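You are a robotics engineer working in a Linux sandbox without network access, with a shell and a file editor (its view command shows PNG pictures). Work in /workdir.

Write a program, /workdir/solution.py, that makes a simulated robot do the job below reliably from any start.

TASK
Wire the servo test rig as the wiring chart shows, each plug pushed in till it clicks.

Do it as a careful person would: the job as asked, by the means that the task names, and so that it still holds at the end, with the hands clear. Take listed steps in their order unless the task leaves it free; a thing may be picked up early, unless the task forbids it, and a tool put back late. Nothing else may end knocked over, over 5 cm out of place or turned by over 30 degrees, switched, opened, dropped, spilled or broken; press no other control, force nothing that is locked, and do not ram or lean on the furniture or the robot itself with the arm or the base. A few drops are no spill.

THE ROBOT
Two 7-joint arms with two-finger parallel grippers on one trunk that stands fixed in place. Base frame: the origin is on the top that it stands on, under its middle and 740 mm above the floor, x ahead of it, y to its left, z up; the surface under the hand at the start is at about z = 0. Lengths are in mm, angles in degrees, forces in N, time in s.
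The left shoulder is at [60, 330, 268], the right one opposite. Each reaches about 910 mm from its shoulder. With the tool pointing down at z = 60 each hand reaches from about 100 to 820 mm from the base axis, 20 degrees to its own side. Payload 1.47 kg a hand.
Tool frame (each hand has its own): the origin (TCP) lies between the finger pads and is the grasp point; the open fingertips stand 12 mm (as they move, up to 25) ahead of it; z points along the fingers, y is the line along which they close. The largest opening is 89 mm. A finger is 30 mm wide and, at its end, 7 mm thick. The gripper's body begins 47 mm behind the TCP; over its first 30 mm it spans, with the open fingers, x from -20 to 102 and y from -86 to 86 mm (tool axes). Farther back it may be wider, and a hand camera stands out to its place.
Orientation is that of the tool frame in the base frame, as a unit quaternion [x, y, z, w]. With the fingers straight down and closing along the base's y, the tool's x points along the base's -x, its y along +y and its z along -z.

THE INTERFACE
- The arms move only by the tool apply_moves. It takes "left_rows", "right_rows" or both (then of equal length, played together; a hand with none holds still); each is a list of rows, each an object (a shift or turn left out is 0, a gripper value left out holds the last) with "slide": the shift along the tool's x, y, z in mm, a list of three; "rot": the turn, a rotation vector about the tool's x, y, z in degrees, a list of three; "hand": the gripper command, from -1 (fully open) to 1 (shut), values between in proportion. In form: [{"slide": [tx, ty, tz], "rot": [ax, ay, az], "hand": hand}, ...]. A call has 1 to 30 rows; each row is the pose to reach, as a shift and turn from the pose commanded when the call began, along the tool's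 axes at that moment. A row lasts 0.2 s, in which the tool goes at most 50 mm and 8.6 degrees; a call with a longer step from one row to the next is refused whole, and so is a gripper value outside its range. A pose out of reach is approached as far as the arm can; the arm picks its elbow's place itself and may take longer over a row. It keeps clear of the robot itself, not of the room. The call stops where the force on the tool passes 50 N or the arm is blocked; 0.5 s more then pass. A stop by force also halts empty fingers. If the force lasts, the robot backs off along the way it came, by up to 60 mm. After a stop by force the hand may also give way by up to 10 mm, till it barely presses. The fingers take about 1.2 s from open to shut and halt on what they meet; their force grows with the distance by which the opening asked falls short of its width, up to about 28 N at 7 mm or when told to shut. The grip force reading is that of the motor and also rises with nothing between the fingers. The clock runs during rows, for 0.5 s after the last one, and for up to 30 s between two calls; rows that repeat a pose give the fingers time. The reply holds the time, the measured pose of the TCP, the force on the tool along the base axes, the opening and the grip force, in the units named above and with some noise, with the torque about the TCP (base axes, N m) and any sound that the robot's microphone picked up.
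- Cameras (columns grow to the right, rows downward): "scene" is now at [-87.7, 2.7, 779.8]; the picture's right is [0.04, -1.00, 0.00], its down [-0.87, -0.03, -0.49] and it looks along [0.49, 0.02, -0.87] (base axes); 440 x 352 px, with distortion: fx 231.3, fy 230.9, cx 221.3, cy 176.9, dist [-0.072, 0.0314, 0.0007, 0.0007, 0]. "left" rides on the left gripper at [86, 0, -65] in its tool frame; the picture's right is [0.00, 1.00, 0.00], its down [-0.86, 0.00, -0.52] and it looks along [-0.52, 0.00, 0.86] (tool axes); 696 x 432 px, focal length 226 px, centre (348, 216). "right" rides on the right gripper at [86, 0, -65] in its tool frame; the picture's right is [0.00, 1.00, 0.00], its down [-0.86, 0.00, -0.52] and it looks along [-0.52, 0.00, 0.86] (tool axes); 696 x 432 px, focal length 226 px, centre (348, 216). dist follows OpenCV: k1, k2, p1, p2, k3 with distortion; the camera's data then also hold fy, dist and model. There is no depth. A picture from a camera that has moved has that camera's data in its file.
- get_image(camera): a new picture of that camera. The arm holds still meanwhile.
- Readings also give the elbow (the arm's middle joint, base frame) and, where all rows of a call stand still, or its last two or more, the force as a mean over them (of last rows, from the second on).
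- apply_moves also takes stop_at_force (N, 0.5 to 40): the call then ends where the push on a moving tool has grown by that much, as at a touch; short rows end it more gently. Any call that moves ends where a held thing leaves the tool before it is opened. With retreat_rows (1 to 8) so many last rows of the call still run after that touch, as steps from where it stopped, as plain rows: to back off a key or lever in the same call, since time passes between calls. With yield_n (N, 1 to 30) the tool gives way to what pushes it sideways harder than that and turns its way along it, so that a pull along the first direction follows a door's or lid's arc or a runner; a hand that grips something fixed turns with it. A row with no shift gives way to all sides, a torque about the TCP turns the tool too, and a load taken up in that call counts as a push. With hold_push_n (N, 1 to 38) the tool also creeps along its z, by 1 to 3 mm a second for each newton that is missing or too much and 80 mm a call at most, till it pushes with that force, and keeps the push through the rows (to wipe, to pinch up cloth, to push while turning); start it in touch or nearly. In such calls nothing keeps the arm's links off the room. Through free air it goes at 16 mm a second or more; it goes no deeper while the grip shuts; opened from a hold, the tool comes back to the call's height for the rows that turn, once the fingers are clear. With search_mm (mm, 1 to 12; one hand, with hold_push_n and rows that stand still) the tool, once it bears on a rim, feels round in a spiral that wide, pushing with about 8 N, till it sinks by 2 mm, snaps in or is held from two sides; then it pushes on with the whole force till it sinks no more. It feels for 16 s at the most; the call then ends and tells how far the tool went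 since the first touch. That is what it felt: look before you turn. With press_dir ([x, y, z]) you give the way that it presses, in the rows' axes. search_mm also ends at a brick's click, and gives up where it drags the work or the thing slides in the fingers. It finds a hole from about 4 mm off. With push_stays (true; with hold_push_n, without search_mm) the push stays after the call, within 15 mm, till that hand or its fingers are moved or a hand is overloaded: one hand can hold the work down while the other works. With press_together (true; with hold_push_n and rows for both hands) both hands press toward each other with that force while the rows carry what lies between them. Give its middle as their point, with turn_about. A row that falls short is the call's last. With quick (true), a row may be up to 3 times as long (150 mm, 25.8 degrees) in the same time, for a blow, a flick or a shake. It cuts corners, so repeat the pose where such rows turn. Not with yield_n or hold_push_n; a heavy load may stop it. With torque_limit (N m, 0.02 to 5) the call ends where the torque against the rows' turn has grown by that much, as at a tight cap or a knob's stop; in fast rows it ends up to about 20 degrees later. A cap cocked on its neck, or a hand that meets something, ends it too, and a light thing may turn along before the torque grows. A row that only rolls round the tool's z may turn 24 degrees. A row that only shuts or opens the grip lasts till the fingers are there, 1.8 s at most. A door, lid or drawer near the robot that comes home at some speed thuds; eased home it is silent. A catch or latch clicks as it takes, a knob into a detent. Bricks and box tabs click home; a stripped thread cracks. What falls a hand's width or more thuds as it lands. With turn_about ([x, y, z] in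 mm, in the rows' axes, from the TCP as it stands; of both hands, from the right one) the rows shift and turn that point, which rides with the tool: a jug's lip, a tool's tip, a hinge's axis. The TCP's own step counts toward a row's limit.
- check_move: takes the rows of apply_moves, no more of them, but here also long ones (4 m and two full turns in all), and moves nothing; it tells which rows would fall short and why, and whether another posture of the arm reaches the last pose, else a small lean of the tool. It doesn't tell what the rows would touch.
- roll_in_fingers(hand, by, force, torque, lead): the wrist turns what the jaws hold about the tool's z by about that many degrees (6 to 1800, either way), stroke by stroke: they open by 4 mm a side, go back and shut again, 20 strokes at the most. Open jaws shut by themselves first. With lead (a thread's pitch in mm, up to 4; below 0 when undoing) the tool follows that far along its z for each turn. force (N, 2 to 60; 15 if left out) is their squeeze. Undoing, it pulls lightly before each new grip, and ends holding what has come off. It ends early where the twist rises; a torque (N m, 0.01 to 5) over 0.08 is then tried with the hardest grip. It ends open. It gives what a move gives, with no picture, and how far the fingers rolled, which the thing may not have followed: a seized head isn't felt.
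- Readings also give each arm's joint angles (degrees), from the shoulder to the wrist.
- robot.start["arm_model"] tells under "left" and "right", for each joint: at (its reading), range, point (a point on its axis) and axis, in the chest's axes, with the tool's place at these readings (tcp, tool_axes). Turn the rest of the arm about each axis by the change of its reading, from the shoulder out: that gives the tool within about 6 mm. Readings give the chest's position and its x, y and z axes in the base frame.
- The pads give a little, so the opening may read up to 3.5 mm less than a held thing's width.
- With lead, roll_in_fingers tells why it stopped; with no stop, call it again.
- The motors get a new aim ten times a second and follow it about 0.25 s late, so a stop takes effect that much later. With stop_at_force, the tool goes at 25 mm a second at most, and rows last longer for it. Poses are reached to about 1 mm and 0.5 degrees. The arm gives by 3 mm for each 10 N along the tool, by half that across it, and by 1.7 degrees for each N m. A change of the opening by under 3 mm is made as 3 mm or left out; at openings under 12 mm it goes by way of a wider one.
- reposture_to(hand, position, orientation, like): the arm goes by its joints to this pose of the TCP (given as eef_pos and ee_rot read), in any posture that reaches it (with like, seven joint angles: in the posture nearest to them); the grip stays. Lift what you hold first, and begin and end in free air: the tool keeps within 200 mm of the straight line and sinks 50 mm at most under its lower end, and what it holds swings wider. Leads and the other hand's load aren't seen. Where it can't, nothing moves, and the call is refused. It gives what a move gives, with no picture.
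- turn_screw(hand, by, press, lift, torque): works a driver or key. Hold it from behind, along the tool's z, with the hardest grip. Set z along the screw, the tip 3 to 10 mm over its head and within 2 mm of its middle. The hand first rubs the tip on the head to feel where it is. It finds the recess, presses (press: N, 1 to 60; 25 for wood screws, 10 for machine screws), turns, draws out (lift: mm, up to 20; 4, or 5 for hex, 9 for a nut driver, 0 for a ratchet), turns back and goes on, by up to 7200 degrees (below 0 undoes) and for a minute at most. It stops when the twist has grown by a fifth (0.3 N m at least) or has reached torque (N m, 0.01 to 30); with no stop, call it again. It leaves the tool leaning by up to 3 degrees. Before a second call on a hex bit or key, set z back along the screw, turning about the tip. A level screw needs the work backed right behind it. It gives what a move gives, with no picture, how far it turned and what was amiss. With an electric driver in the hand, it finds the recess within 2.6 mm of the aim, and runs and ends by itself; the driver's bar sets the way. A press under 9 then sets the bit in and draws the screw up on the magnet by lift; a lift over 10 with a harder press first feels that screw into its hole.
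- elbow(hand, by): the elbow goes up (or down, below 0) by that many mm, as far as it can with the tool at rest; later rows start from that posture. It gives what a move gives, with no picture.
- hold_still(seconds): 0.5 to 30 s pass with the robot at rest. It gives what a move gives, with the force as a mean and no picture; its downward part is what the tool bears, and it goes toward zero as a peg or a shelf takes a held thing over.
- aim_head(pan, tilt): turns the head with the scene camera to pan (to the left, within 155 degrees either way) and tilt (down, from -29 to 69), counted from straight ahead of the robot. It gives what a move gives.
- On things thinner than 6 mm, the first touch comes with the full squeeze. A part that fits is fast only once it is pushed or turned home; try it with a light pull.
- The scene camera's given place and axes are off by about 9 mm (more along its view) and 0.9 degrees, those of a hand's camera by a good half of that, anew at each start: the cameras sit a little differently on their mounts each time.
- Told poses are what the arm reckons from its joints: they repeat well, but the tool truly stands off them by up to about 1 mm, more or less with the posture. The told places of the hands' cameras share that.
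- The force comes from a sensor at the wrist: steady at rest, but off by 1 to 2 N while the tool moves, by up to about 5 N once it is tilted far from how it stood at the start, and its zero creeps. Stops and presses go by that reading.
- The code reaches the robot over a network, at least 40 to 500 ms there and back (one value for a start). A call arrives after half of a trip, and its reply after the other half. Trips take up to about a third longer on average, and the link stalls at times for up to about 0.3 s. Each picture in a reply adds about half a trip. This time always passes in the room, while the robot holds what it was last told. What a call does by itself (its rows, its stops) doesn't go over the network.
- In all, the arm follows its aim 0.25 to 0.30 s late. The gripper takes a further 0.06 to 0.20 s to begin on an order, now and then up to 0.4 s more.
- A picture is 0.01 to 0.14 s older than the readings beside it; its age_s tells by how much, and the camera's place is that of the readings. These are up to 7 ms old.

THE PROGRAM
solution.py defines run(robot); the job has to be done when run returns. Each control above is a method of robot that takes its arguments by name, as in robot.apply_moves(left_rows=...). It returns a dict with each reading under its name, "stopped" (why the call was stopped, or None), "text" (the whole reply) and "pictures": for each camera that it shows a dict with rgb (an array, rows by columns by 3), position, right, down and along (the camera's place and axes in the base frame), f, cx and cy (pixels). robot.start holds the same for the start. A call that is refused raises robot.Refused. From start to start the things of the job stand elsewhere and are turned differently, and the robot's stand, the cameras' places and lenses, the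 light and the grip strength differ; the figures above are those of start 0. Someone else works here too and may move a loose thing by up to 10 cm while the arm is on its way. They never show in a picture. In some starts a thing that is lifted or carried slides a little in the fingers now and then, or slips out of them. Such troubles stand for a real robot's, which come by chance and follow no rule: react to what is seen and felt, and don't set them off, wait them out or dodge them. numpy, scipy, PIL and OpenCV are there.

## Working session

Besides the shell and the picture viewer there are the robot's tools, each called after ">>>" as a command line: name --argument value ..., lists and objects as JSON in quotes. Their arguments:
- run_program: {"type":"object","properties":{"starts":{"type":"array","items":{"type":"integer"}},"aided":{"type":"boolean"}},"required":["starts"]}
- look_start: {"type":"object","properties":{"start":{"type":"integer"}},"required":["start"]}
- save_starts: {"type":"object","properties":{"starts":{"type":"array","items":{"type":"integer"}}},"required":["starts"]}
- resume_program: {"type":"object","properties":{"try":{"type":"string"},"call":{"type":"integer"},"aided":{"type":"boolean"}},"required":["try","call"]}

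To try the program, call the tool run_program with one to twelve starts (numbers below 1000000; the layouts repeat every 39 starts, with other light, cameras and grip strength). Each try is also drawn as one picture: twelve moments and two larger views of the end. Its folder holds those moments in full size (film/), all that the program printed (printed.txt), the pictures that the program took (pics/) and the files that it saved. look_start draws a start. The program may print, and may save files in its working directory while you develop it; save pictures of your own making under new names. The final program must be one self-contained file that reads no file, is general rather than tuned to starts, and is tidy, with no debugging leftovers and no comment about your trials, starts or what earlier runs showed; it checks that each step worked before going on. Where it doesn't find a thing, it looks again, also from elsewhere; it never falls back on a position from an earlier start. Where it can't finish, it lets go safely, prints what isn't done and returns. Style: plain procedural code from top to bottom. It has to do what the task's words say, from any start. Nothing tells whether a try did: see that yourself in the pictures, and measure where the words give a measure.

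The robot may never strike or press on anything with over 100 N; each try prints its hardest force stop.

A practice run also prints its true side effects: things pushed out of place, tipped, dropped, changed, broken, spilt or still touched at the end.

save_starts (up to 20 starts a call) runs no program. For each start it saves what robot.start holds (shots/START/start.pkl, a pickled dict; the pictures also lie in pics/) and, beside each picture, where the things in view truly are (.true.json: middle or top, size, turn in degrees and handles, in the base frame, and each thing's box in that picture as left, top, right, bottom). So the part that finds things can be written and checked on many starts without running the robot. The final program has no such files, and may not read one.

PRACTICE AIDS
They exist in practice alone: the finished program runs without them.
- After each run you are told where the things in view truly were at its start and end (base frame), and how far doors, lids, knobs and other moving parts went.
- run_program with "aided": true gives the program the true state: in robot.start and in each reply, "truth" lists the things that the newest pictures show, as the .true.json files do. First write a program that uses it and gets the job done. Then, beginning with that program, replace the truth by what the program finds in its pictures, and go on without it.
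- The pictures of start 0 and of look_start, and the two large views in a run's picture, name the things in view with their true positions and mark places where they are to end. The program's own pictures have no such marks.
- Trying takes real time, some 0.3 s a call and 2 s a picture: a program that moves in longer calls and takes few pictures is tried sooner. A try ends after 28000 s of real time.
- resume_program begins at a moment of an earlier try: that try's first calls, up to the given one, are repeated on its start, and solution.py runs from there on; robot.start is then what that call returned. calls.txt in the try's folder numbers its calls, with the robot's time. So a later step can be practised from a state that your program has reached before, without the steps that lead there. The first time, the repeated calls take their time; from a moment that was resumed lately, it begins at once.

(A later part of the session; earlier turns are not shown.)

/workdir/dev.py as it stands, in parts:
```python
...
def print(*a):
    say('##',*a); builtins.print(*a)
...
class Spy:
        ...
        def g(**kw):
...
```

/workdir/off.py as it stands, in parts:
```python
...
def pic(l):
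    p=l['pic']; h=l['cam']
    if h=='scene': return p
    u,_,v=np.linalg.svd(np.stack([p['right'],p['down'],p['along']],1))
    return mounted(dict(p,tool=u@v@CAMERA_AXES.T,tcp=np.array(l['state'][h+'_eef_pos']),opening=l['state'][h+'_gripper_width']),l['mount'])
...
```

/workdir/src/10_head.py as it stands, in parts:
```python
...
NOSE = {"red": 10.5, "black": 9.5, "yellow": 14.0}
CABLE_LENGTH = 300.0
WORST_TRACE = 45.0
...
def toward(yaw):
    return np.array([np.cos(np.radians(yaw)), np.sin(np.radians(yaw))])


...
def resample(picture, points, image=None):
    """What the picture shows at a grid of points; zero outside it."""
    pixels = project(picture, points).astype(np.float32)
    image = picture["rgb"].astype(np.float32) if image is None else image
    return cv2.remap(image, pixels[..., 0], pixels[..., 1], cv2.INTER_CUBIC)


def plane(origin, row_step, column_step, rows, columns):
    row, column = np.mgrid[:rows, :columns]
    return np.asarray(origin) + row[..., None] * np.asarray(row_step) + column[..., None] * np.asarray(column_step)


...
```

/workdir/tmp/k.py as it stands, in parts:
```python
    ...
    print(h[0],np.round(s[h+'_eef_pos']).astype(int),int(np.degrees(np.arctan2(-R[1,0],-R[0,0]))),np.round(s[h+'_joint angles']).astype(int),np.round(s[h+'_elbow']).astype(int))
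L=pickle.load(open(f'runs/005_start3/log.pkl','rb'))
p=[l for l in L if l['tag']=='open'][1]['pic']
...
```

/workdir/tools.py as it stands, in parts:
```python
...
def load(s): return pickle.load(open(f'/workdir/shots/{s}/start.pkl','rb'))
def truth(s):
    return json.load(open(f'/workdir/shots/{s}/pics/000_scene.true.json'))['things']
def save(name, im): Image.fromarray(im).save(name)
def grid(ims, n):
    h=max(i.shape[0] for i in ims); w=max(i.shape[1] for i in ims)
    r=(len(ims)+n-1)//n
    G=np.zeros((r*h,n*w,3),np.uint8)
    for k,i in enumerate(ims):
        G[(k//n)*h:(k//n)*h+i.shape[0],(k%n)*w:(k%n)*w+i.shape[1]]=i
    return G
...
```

View /workdir/tmp/a.png

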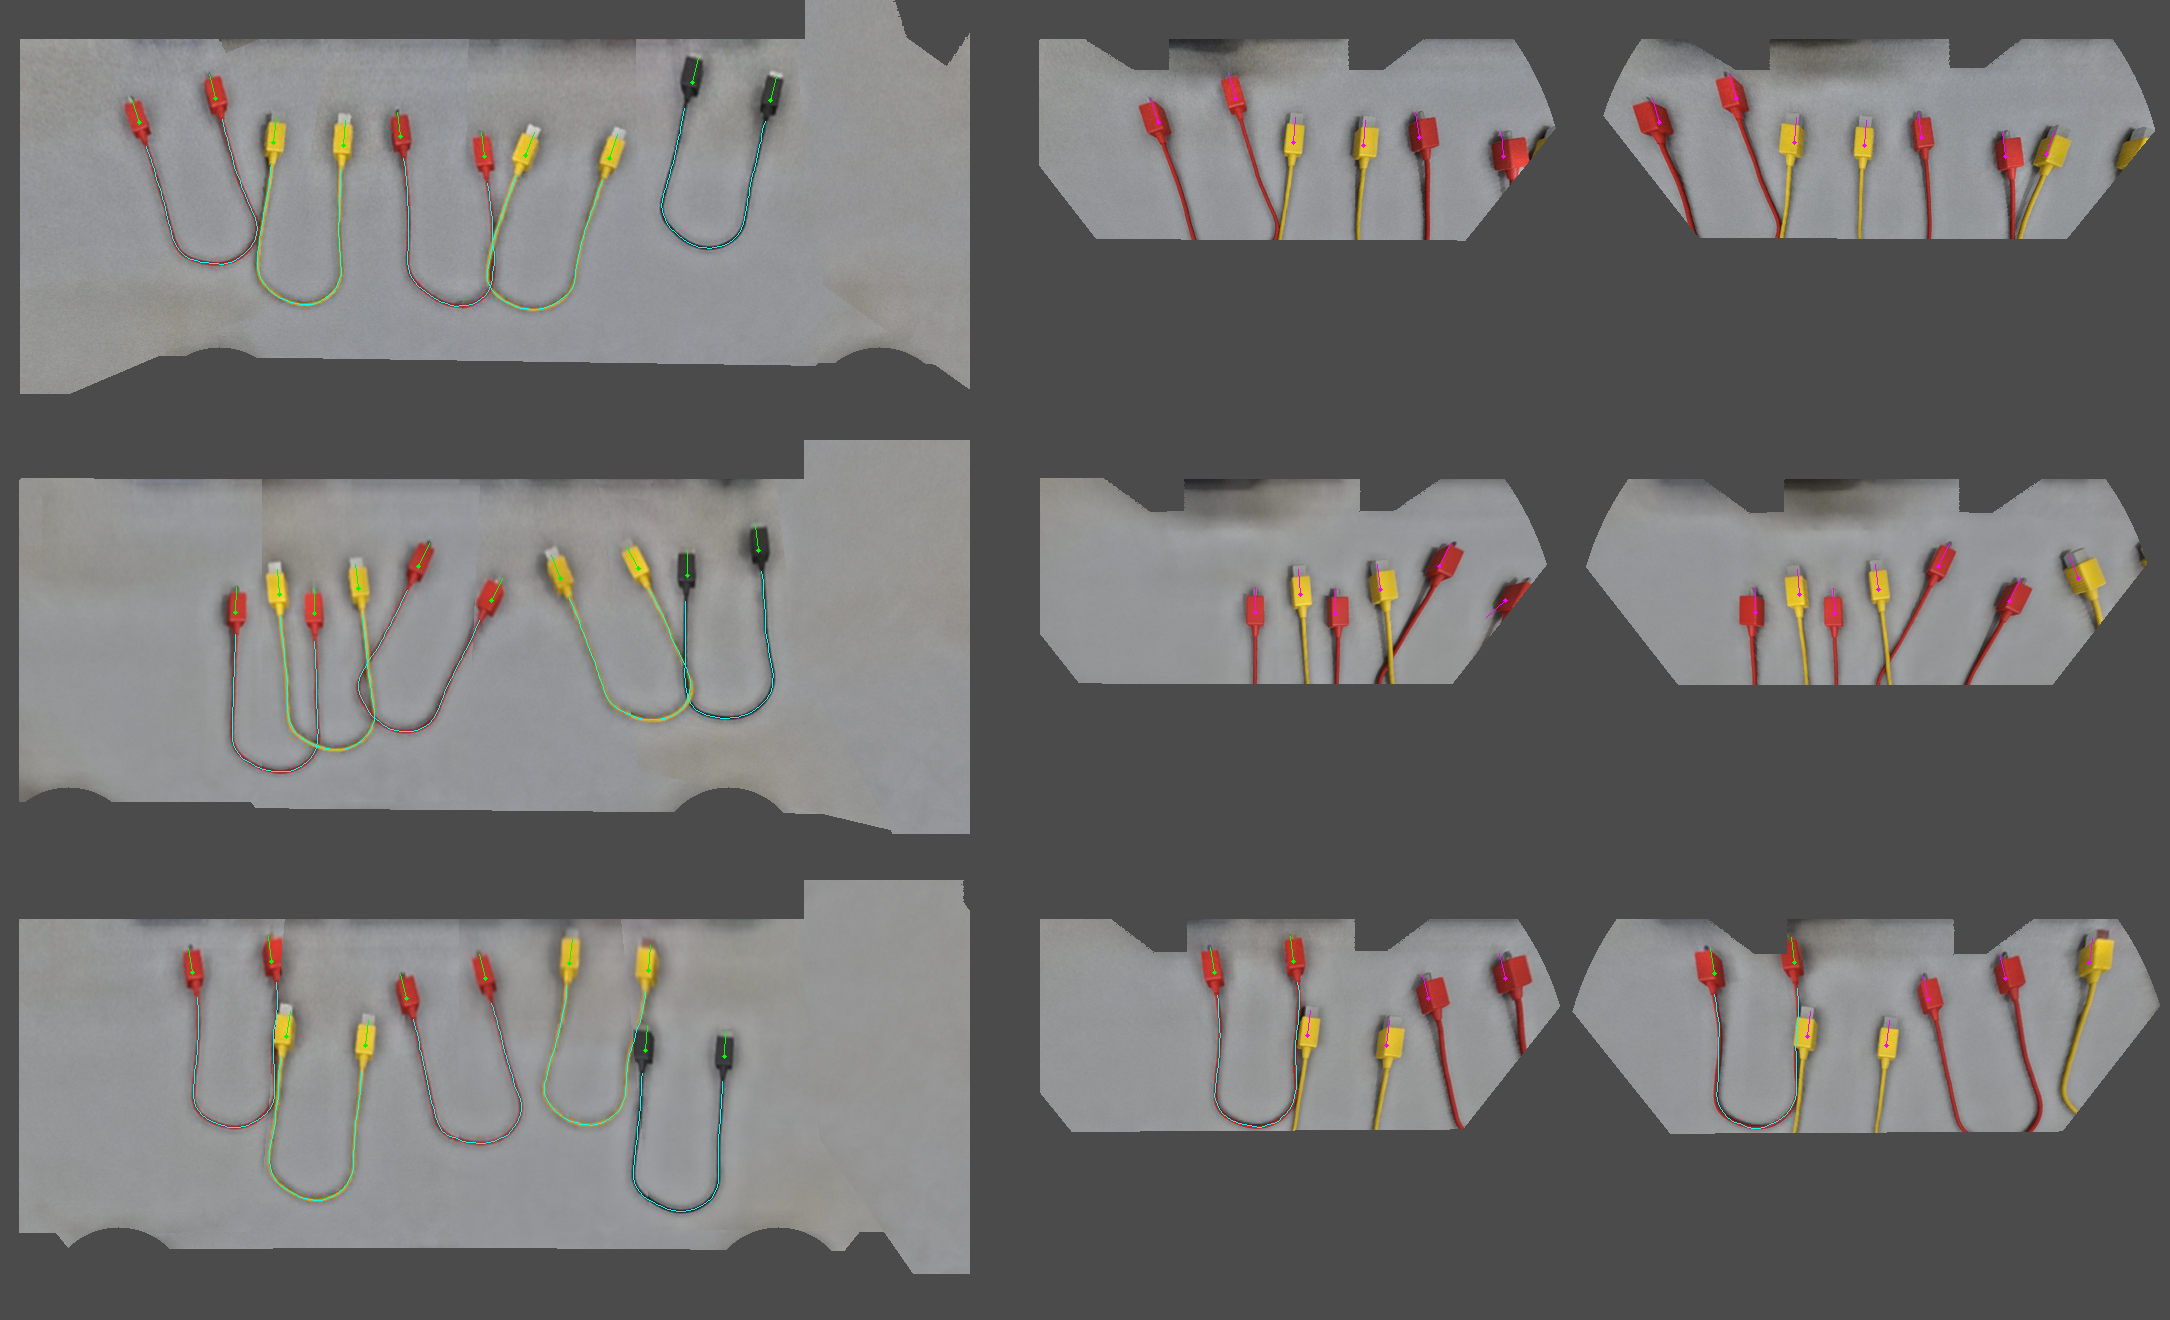

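```bash
cd /workdir; sed -i 's/^CABLE_LENGTH = 300.0/CABLE_LENGTH = 325.0/' src/10_head.py; python3 - <<'E'
exec(open('/workdir/off.py').read())
L=pickle.load(open('runs/005_start3/log.pkl','rb'))
ims=[]
m=np.array([1.71,-4.94,1.02,-0.29,-0.05,-0.04])
for l in [l for l in L if l['cam']=='right' and l['tag']=='grip']:
    l['mount']=m; p=pic(l)
    pts=plane([15,90,-60],[0,0,0.25],[0,-0.25,0],360,720)
    im=np.clip(resample(p,p['tcp']+pts@p['tool'].T)*1.8,0,255).astype(np.uint8)
    for y in range(-80,81,20): cv2.line(im,((90-y)*4,0),((90-y)*4,360),(0,255,0)); cv2.putText(im,str(y),((90-y)*4,350),0,0.4,(255,0,0))
    for z in range(-60,30,10): cv2.line(im,(0,(z+60)*4),(720,(z+60)*4),(0,255,0)); cv2.putText(im,str(z),(0,(z+60)*4),0,0.4,(255,0,0))
    ims.append(im); print(p['opening'])
tools.save('tmp/a.png',tools.grid(ims,2))
for st in range(39):
    T=tools.truth(st); y0=round([t for t in T if 'chart' in t['name']][0]['centre'][1]/50)*50
    s=''
    for t in T:
        if 'plug' in t['name'] and t['name'][0]!='b':
            h=t['yaw']+90; g=np.array(t['centre'][:2])-4*toward(h); n=g[0]+62*abs(np.sin(np.radians(h)))+18*np.cos(np.radians(h))
            if n>428: s+=' %s x%d y%d h%d n%d'%(t['name'][0],g[0],g[1]-y0,h,n)
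        if t['name']=='camera lead': 
            k=min(c[1] for c in t['corners'])-y0
            if k<-350: s+=' K%d'%k
    if s: print(st,s)
E
```

```text
31.1
17.9
0.0
6  K-362
7  p x392 y34 h-20 n430
9  K-380 p x407 y340 h-21 n446
11  p x386 y36 h-25 n428
13  p x402 y336 h-12 n432
17  p x395 y297 h-18 n431
19  p x388 y-40 h25 n430 K-360
20  K-367
21  p x384 y236 h31 n431
25  p x390 y250 h28 n435
27  K-380 c x391 y-314 h30 n438
32  K-408
36  p x390 y222 h34 n440
37  K-379
```

View /workdir/tmp/a.png

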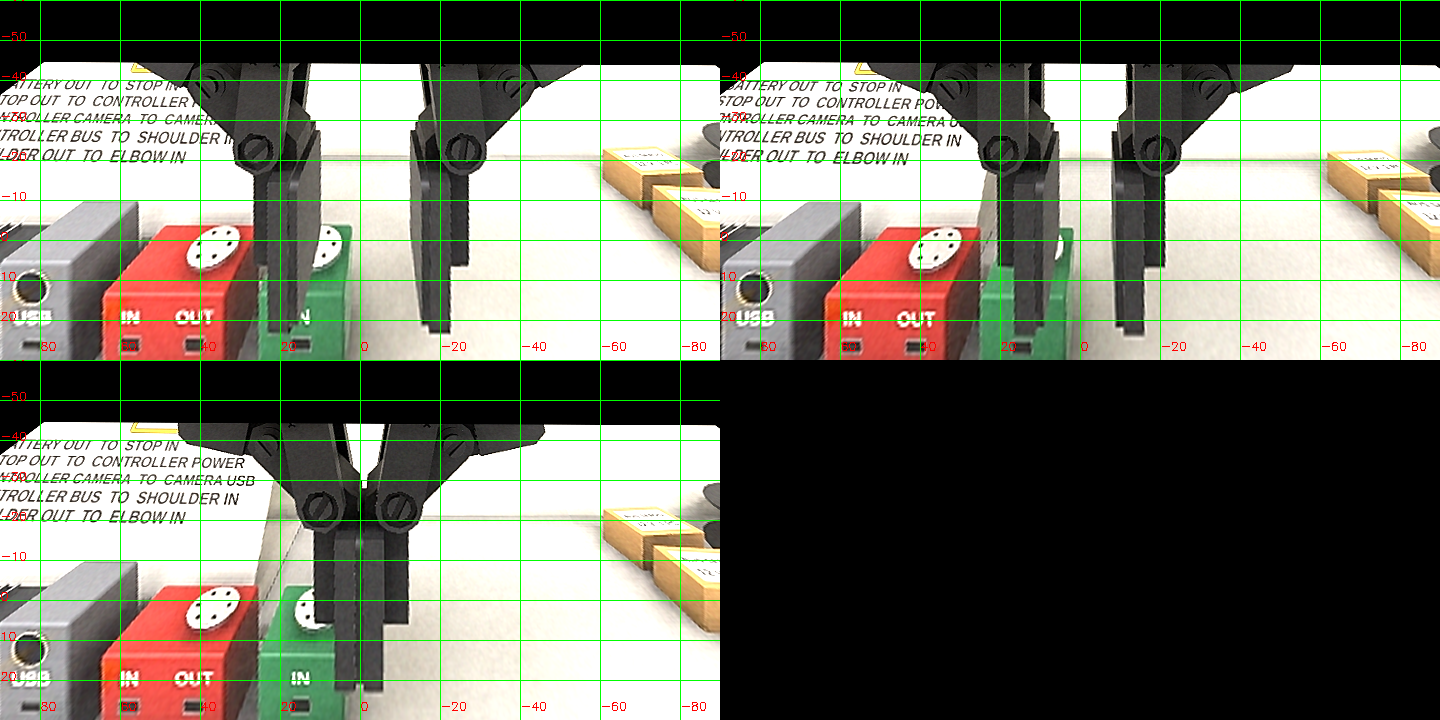

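```bash
cd /workdir && ls && cat src/10_head.py src/20_move.py
```

```text
base.py
base2.py
dev.py
ex1.py
ex2.py
ex3.py
ex4.py
ex5.py
ex6.py
ex7.py
exc.py
mot.py
off.py
pics
runs
sheet.py
shots
solution.py
src
start0
tmp
tools.py
"""Wire the servo test rig as its chart shows.

The program finds the rig, calibrates both hand cameras on its sockets, maps the leads, lays aside
those that would end up under a plugged one, and then plugs the leads in the order of the chart.
Lengths are in mm and angles in degrees, in the robot's base frame.
"""
import cv2
import numpy as np
from scipy.ndimage import map_coordinates
from scipy.optimize import least_squares
from scipy.spatial.transform import Rotation

# The rig: each socket's place to the left of the rig's middle, and the colour of its lead.
SOCKETS = {
    "battery OUT": (278.0, "red"),
    "stop IN": (194.0, "red"),
    "stop OUT": (146.0, "red"),
    "controller POWER": (73.0, "red"),
    "controller CAMERA": (23.0, "black"),
    "controller BUS": (-27.0, "yellow"),
    "camera USB": (-101.0, "black"),
    "shoulder IN": (-168.0, "yellow"),
    "shoulder OUT": (-212.0, "yellow"),
    "elbow IN": (-285.0, "yellow"),
}
CHART = [
    ("battery OUT", "stop IN"),
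    ("stop OUT", "controller POWER"),
    ("controller CAMERA", "camera USB"),
    ("controller BUS", "shoulder IN"),
    ("shoulder OUT", "elbow IN"),
]
SOCKET_HEIGHT = 36.0
HOLE = {"red": (3.05, None), "black": (6.4, 2.6), "yellow": (6.2, 4.4)}  # radius, or half width and height

# The leads.
PLUG_LENGTH, PLUG_WIDTH, PLUG_HEIGHT = 27.0, 16.5, 14.0
BOOT_END = 24.0  # from the middle of a plug's body back to where the bare cable begins
NOSE = {"red": 10.5, "black": 9.5, "yellow": 14.0}
CABLE_LENGTH = 325.0
WORST_TRACE = 45.0

HANDS = ("left", "right")
SIDE = {"left": 1, "right": -1}
CAMERA_PLACE = np.array([86.0, 0.0, -65.0])
CAMERA_AXES = Rotation.from_euler("yz", [0, 90], degrees=True).as_matrix()
CAMERA_AXES = Rotation.from_euler("y", -31.1, degrees=True).as_matrix() @ CAMERA_AXES

RIG_HALF_LENGTH = 315.0
WORK_AREA = (430.0, -680.0)  # the clear part of the table, to the left of the rig's middle
MAP_LEVEL = 3.0
TRAVEL_HEIGHT = 190.0
# Views of the sockets: distance from the rig's face, place along it, height, yaw and pitch of the tool.
CALIBRATION_VIEWS = [(95, 80, 170, 0, 0), (95, 220, 170, 0, 0), (50, 220, 110, 0, 30), (55, 200, 110, 25, 20),
                     (55, 220, 65, 0, 0), (55, 70, 65, 0, 0), (55, 110, 110, -25, 20), (50, 60, 110, 0, 30),
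                     (95, 20, 120, 0, 0)]

robot = None
state = {}  # the latest readings
heard = []  # the sounds so far
parked = set()  # the hands that are out of the way
tool_angles = {hand: np.zeros(3) for hand in HANDS}  # hand: yaw (counted through full turns), pitch and roll
mounts = {hand: np.zeros(6) for hand in HANDS}  # hand: its camera's shift and turn off the nominal mount
rigs = {}  # hand: x, y and yaw of the middle of the rig's face, as that hand sees it


class Unfinished(Exception):
    """The job cannot be taken any further."""


# ---------------------------------------------------------------- geometry


def toward(yaw):
    return np.array([np.cos(np.radians(yaw)), np.sin(np.radians(yaw))])


def yaw_of(vector):
    return np.degrees(np.arctan2(vector[1], vector[0]))


def wrap(angle):
    return (angle + 180) % 360 - 180


def orient(yaw, pitch=0.0, roll=0.0):
    """Tool axes with the fingers down and the camera looking toward yaw."""
    return Rotation.from_euler("ZYX", [yaw, -pitch, roll], degrees=True).as_matrix() @ np.diag([-1.0, 1.0, -1.0])


def by_rig(rig, back, left):
    """The point that lies so far back from the rig's face and so far left of its middle."""
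    return rig[:2] - back * toward(rig[2]) + left * toward(rig[2] + 90)


def socket_place(rig, name):
    return np.r_[by_rig(rig, 0, SOCKETS[name][0]), SOCKET_HEIGHT]


def project(picture, points):
    offset = np.asarray(points, float) - picture["position"]
    depth = np.maximum(offset @ picture["along"], 1.0)
    x, y = offset @ picture["right"] / depth, offset @ picture["down"] / depth
    if picture.get("dist") is not None:
        k1, k2, p1, p2, k3 = picture["dist"]
        r2 = x * x + y * y
        scale = 1 + r2 * (k1 + r2 * (k2 + r2 * k3))
        x, y = x * scale + 2 * p1 * x * y + p2 * (r2 + 2 * x * x), y * scale + p1 * (r2 + 2 * y * y) + 2 * p2 * x * y
    return np.stack([x * picture["f"] + picture["cx"], y * picture.get("fy", picture["f"]) + picture["cy"]], -1)


def resample(picture, points, image=None):
    """What the picture shows at a grid of points; zero outside it."""
    pixels = project(picture, points).astype(np.float32)
    image = picture["rgb"].astype(np.float32) if image is None else image
    return cv2.remap(image, pixels[..., 0], pixels[..., 1], cv2.INTER_CUBIC)


def plane(origin, row_step, column_step, rows, columns):
    row, column = np.mgrid[:rows, :columns]
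    return np.asarray(origin) + row[..., None] * np.asarray(row_step) + column[..., None] * np.asarray(column_step)


def mounted(picture, mount):
    """A hand camera's picture, with the camera placed by the tool's pose and the given mount."""
    axes = picture["tool"] @ Rotation.from_rotvec(mount[3:], degrees=True).as_matrix() @ CAMERA_AXES
    position = picture["tcp"] + picture["tool"] @ (CAMERA_PLACE + mount[:3])
    return dict(picture, position=position, right=axes[:, 0], down=axes[:, 1], along=axes[:, 2])


def peak(scores):
    """Row and column of the highest score, between the pixels."""
    row, column = np.unravel_index(scores.argmax(), scores.shape)
    if not (0 < row < scores.shape[0] - 1 and 0 < column < scores.shape[1] - 1):
        return None
    cuts = scores[row - 1:row + 2, column], scores[row, column - 1:column + 2]
    return np.array([row, column]) + [0.5 * (a - c) / min(a - 2 * b + c, -1e-9) for a, b, c in cuts]


# ---------------------------------------------------------------- moving the arms


def note(reply):
    state.update(reply)
    heard.extend(line for line in reply["text"].split("\n") if line.startswith("heard"))
    return reply


def pose(hand):
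    return np.array(state[hand + "_eef_pos"], float), Rotation.from_quat(state[hand + "_ee_rot"]).as_matrix()


def shoulder(hand):
    return np.array(robot.start["arm_model"][hand]["point"][0][:2])


def twist(hand, place, yaw):
    """The tool's turn off pointing away from the shoulder. The last joint runs from 0 to 360 of it."""
    return SIDE[hand] * (yaw - yaw_of(place[:2] - shoulder(hand)))


def arm_room(hand, poses):
    """How easily the arm takes these (place, yaw) poses in one go, and the full turns to add to the yaws."""
    options = []
    for turns in (0, 360, -360):
        room = []
        for place, yaw in poses:
            distance, turned = np.linalg.norm(place[:2] - shoulder(hand)), twist(hand, place, yaw + turns)
            room += [turned + 40, 390 - turned, distance - 185, (680 - distance) / 3]
        options.append((min(room), turns))
    return max(options, key=lambda option: option[0])


def rows_through(hand, poses):
    position, axes = pose(hand)
    return [{"slide": (axes.T @ (p[:3] - position)).tolist(),
             "rot": Rotation.from_matrix(axes.T @ orient(*p[3:])).as_rotvec(degrees=True).tolist()} for p in poses]


def steps_along(hand, way, step, turn):
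    """Cut a way of (x, y, z, yaw, pitch, roll) points into short steps; angles left out are 0."""
    steps, last = [], np.r_[pose(hand)[0], tool_angles[hand]]
    for point in way:
        point = np.r_[point, np.zeros(6 - len(point))]
        count = np.ceil(max(1, np.linalg.norm((point - last)[:3]) / step, np.linalg.norm((point - last)[3:]) / turn))
        steps += [last + (point - last) * k / count for k in np.arange(1, count + 1)]
        last = point
    return steps


def glide(hand, way, step=35.0, **options):
    """Move the tool along straight lines through the points. True if it came to the last one."""
    steps = steps_along(hand, way, step, 7.5)
    steps.append(steps[-1])
    for first in range(0, len(steps), 20):
        part = steps[first:first + 20]
        reply = note(robot.apply_moves(**{hand + "_rows": rows_through(hand, part)}, **options))
        position, axes = pose(hand)
        asked = part[-1][3:]
        roll_pitch_yaw = Rotation.from_matrix(axes @ orient(0)).as_euler("ZYX", degrees=True)
        tool_angles[hand] = np.array([asked[0] + wrap(roll_pitch_yaw[0] - asked[0]), -roll_pitch_yaw[1], roll_pitch_yaw[2]])
        if reply["stopped"] or np.linalg.norm(position - part[-1][:3]) > 6 or np.linalg.norm(tool_angles[hand] - asked) > 4:
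            return False
    return True


def can_follow(hand, way):
    steps = steps_along(hand, way, 200.0, 30.0)
    return "fall short" not in robot.check_move(**{hand + "_rows": rows_through(hand, steps[:30])})["text"]


def reposture(hand, position, yaw):
    bearing = -SIDE[hand] * yaw_of(position[:2] - shoulder(hand))
    like = [bearing, -10, 0, 130, 0, 60, twist(hand, position, yaw) - 180]
    try:
        note(robot.reposture_to(hand=hand, position=[float(v) for v in position], like=[float(v) for v in like],
                                orientation=Rotation.from_matrix(orient(yaw)).as_quat().tolist()))
    except robot.Refused:
        return False
    tool_angles[hand] = np.array([yaw, 0.0, 0.0])
    return np.linalg.norm(pose(hand)[0] - position) < 6


def travel(hand, place, height, yaw):
    """Take the empty hand over a place, well above the table and with the elbow up."""
    other = HANDS[1 - HANDS.index(hand)]
    if other not in parked:
        park(other)
    parked.discard(hand)
    return hop(hand, place, height, yaw)


def hop(hand, place, height, yaw):
    start, goal = pose(hand)[0], np.r_[place[:2], max(height, TRAVEL_HEIGHT)]
    if start[2] < TRAVEL_HEIGHT - 20:
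        glide(hand, [[*start[:2], TRAVEL_HEIGHT, *tool_angles[hand]]])
        start = pose(hand)[0]
    turned = twist(hand, goal, yaw)
    easy = np.clip(turned, 25, 335)
    first = state[hand + "_joint angles"][6] + 180
    count = int(np.ceil(np.linalg.norm(goal - start) / 260)) or 1
    for k in range(1, count + 1):
        point = start + (goal - start) * k / count
        arrived = reposture(hand, point, yaw_of(point[:2] - shoulder(hand)) + SIDE[hand] * np.clip(first + (easy - first) * k / count, 25, 335))
    if not arrived or (easy == turned and height == goal[2]):
        return arrived
    return glide(hand, [[*goal, yaw], [*goal[:2], height, yaw]])


def park(hand):
    place = shoulder(hand) + 290 * toward(SIDE[hand] * 50)
    hop(hand, place, 300, SIDE[hand] * 110)
    parked.add(hand)


def fingers(hand, opening):
    """Open or shut the fingers, and tell the width that they come to."""
    if opening == 0 or abs(state[hand + "_gripper_width"] - opening) > 3:
        note(robot.apply_moves(**{hand + "_rows": [{"hand": 1 - opening / 44.5}]}))
    return state[hand + "_gripper_width"]


def look(hand):
    note(robot.hold_still(seconds=0.5))
    picture = robot.get_image(camera=hand)["pictures"][hand]
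    u, _, v = np.linalg.svd(np.stack([picture["right"], picture["down"], picture["along"]], 1))
    picture = dict(picture, tool=u @ v @ CAMERA_AXES.T, tcp=pose(hand)[0], opening=state[hand + "_gripper_width"])
    return mounted(picture, mounts[hand])
```

```bash
cd /workdir && cat src/30_rig.py src/35_cal.py
```

```text
# ---------------------------------------------------------------- seeing the rig


def find_rig(picture):
    """Rough place of the rig, from the blue battery and the green elbow module at its ends."""
    points = plane([200, -700, 38], [3, 0, 0], [0, 3, 0], 140, 470)
    image = resample(picture, points)
    image /= np.median(image[image.min(2) > 0], axis=0)
    red, green, blue = image.transpose(2, 0, 1)
    ends = []
    for mask in ((blue > 1.6 * red + 0.1) & (blue > 1.25 * green), (green > 1.4 * red + 0.04) & (green > 1.12 * blue)):
        mask = cv2.morphologyEx(mask.astype(np.uint8), cv2.MORPH_CLOSE, np.ones((5, 5)))
        count, labels, stats, _ = cv2.connectedComponentsWithStats(mask)
        if count < 2 or stats[1:, 4].max() < 200:
            return None
        hull = cv2.convexHull(points[labels == 1 + stats[1:, 4].argmax()][:, :2].astype(np.float32))
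        moments = cv2.moments(hull)
        ends.append(np.array([moments["m10"], moments["m01"]]) / moments["m00"])
    battery, elbow = SOCKETS["battery OUT"][0], SOCKETS["elbow IN"][0]
    if abs(np.linalg.norm(ends[0] - ends[1]) - (battery - elbow)) > 50:
        return None
    yaw = yaw_of(ends[0] - ends[1]) - 90
    return np.r_[by_rig(np.r_[(ends[0] + ends[1]) / 2, yaw], 37, -(battery + elbow) / 2), yaw]


def socket_pattern(colour):
    """The hole and the bright rim of a socket at 4 px a mm, as two orthogonal patterns."""
    up, across = np.mgrid[-144:145, -176:177] / 16
    width, height = HOLE[colour]
    distance = np.hypot(across, up) - width if height is None else np.maximum(abs(across) - width, abs(up) - height)
    parts = [cv2.GaussianBlur(part.astype(np.float32), (0, 0), 7)[::4, ::4]
             for part in (distance < 0, (distance >= 0) & (distance < 0.9))]
    basis, mixture = np.linalg.qr(np.stack([(part - part.mean()).ravel() for part in parts], 1))
    return basis.T.reshape(2, *parts[0].shape).astype(np.float32), np.linalg.inv(mixture)


def find_socket(picture, rig, name, radius):
    """The pixel at which the picture shows the socket, if it does so within radius of its expected place."""
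    right, down = np.r_[toward(rig[2] - 90), 0], np.array([0, 0, -1.0])
    centre = socket_place(rig, name)
    corners = project(picture, [centre + a * 13 * right + b * 10 * down for a in (-1, 1) for b in (-1, 1)])
    if corners.min() < 2 or (corners > np.array(picture["rgb"].shape[1::-1]) - 3).any():
        return None
    origin = centre - (11 + radius) * right - (9 + radius) * down
    grey = resample(picture, plane(origin, down / 4, right / 4, 8 * (9 + radius) + 1, 8 * (11 + radius) + 1)).mean(2)
    patterns, unmix = socket_pattern(SOCKETS[name][1])
    matches = np.array([cv2.matchTemplate(grey, pattern, cv2.TM_CCOEFF_NORMED) for pattern in patterns])
    hole, rim = np.tensordot(unmix, matches, 1)
    scores = (matches ** 2).sum(0) * (rim > hole)
    spot = peak(scores)
    if spot is None or scores.max() < 0.5:
        return None
    return project(picture, centre + (spot[0] / 4 - radius) * down + (spot[1] / 4 - radius) * right)


def fit_rig(pictures, rig):
    """Fit the camera's mount and the rig's place to the sockets in a hand's pictures."""
    guess = np.r_[np.zeros(6), rig]
    for radius in (16, 8, 3):
        found = []
        for picture in pictures:
            view = mounted(picture, guess[:6])
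            near = [name for name in SOCKETS if abs(socket_place(guess[6:], name)[1] - view["position"][1]) < 150]
            pixels = {name: find_socket(view, guess[6:], name, radius) for name in near}
            pixels = {name: pixel for name, pixel in pixels.items() if pixel is not None}
            if pixels:
                found.append((picture, pixels))
        if len(found) < 4:
            return None

        def misses(values):
            parts = [project(mounted(picture, values[:6]), [socket_place(values[6:], name) for name in pixels])
                     - list(pixels.values()) for picture, pixels in found]
            return np.r_[np.concatenate(parts).ravel(), values[:3] / 40, values[3:6] / 4]

        fit = least_squares(misses, guess, loss="soft_l1" if radius > 10 else "cauchy", f_scale=0.5)
        guess = fit.x
    if (abs(fit.fun[:-6]).reshape(-1, 2).max(1) < 1).sum() < 12:
        return None
    return guess[:6], guess[6:]


def calibrate(hand):
    """Find the rig with this hand's camera, and that camera's mount from several views of the sockets."""
    side = SIDE[hand]
    fingers(hand, 89)
    for place, height in (([300, side * 60], 300), ([260, 0], 360), ([340, side * 160], 380)):
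        rough = find_rig(look(hand)) if travel(hand, np.array(place), height, 0) else None
        if rough is None:
            rough = find_rig(robot.get_image(camera="scene")["pictures"]["scene"])
        if rough is None:
            continue
        pictures = []
        for back, left, level, yaw, pitch in CALIBRATION_VIEWS:
            glide(hand, [[*by_rig(rough, back, side * left), level, rough[2] + side * yaw, pitch]])
            pictures.append(look(hand))
        glide(hand, [[*by_rig(rough, 110, side * 60), TRAVEL_HEIGHT, rough[2]]])
        fit = fit_rig(pictures, rough)
        if fit is not None:
            mounts[hand], rigs[hand] = fit
            return
    raise Unfinished(f"the {hand} camera does not find the rig's sockets")
```

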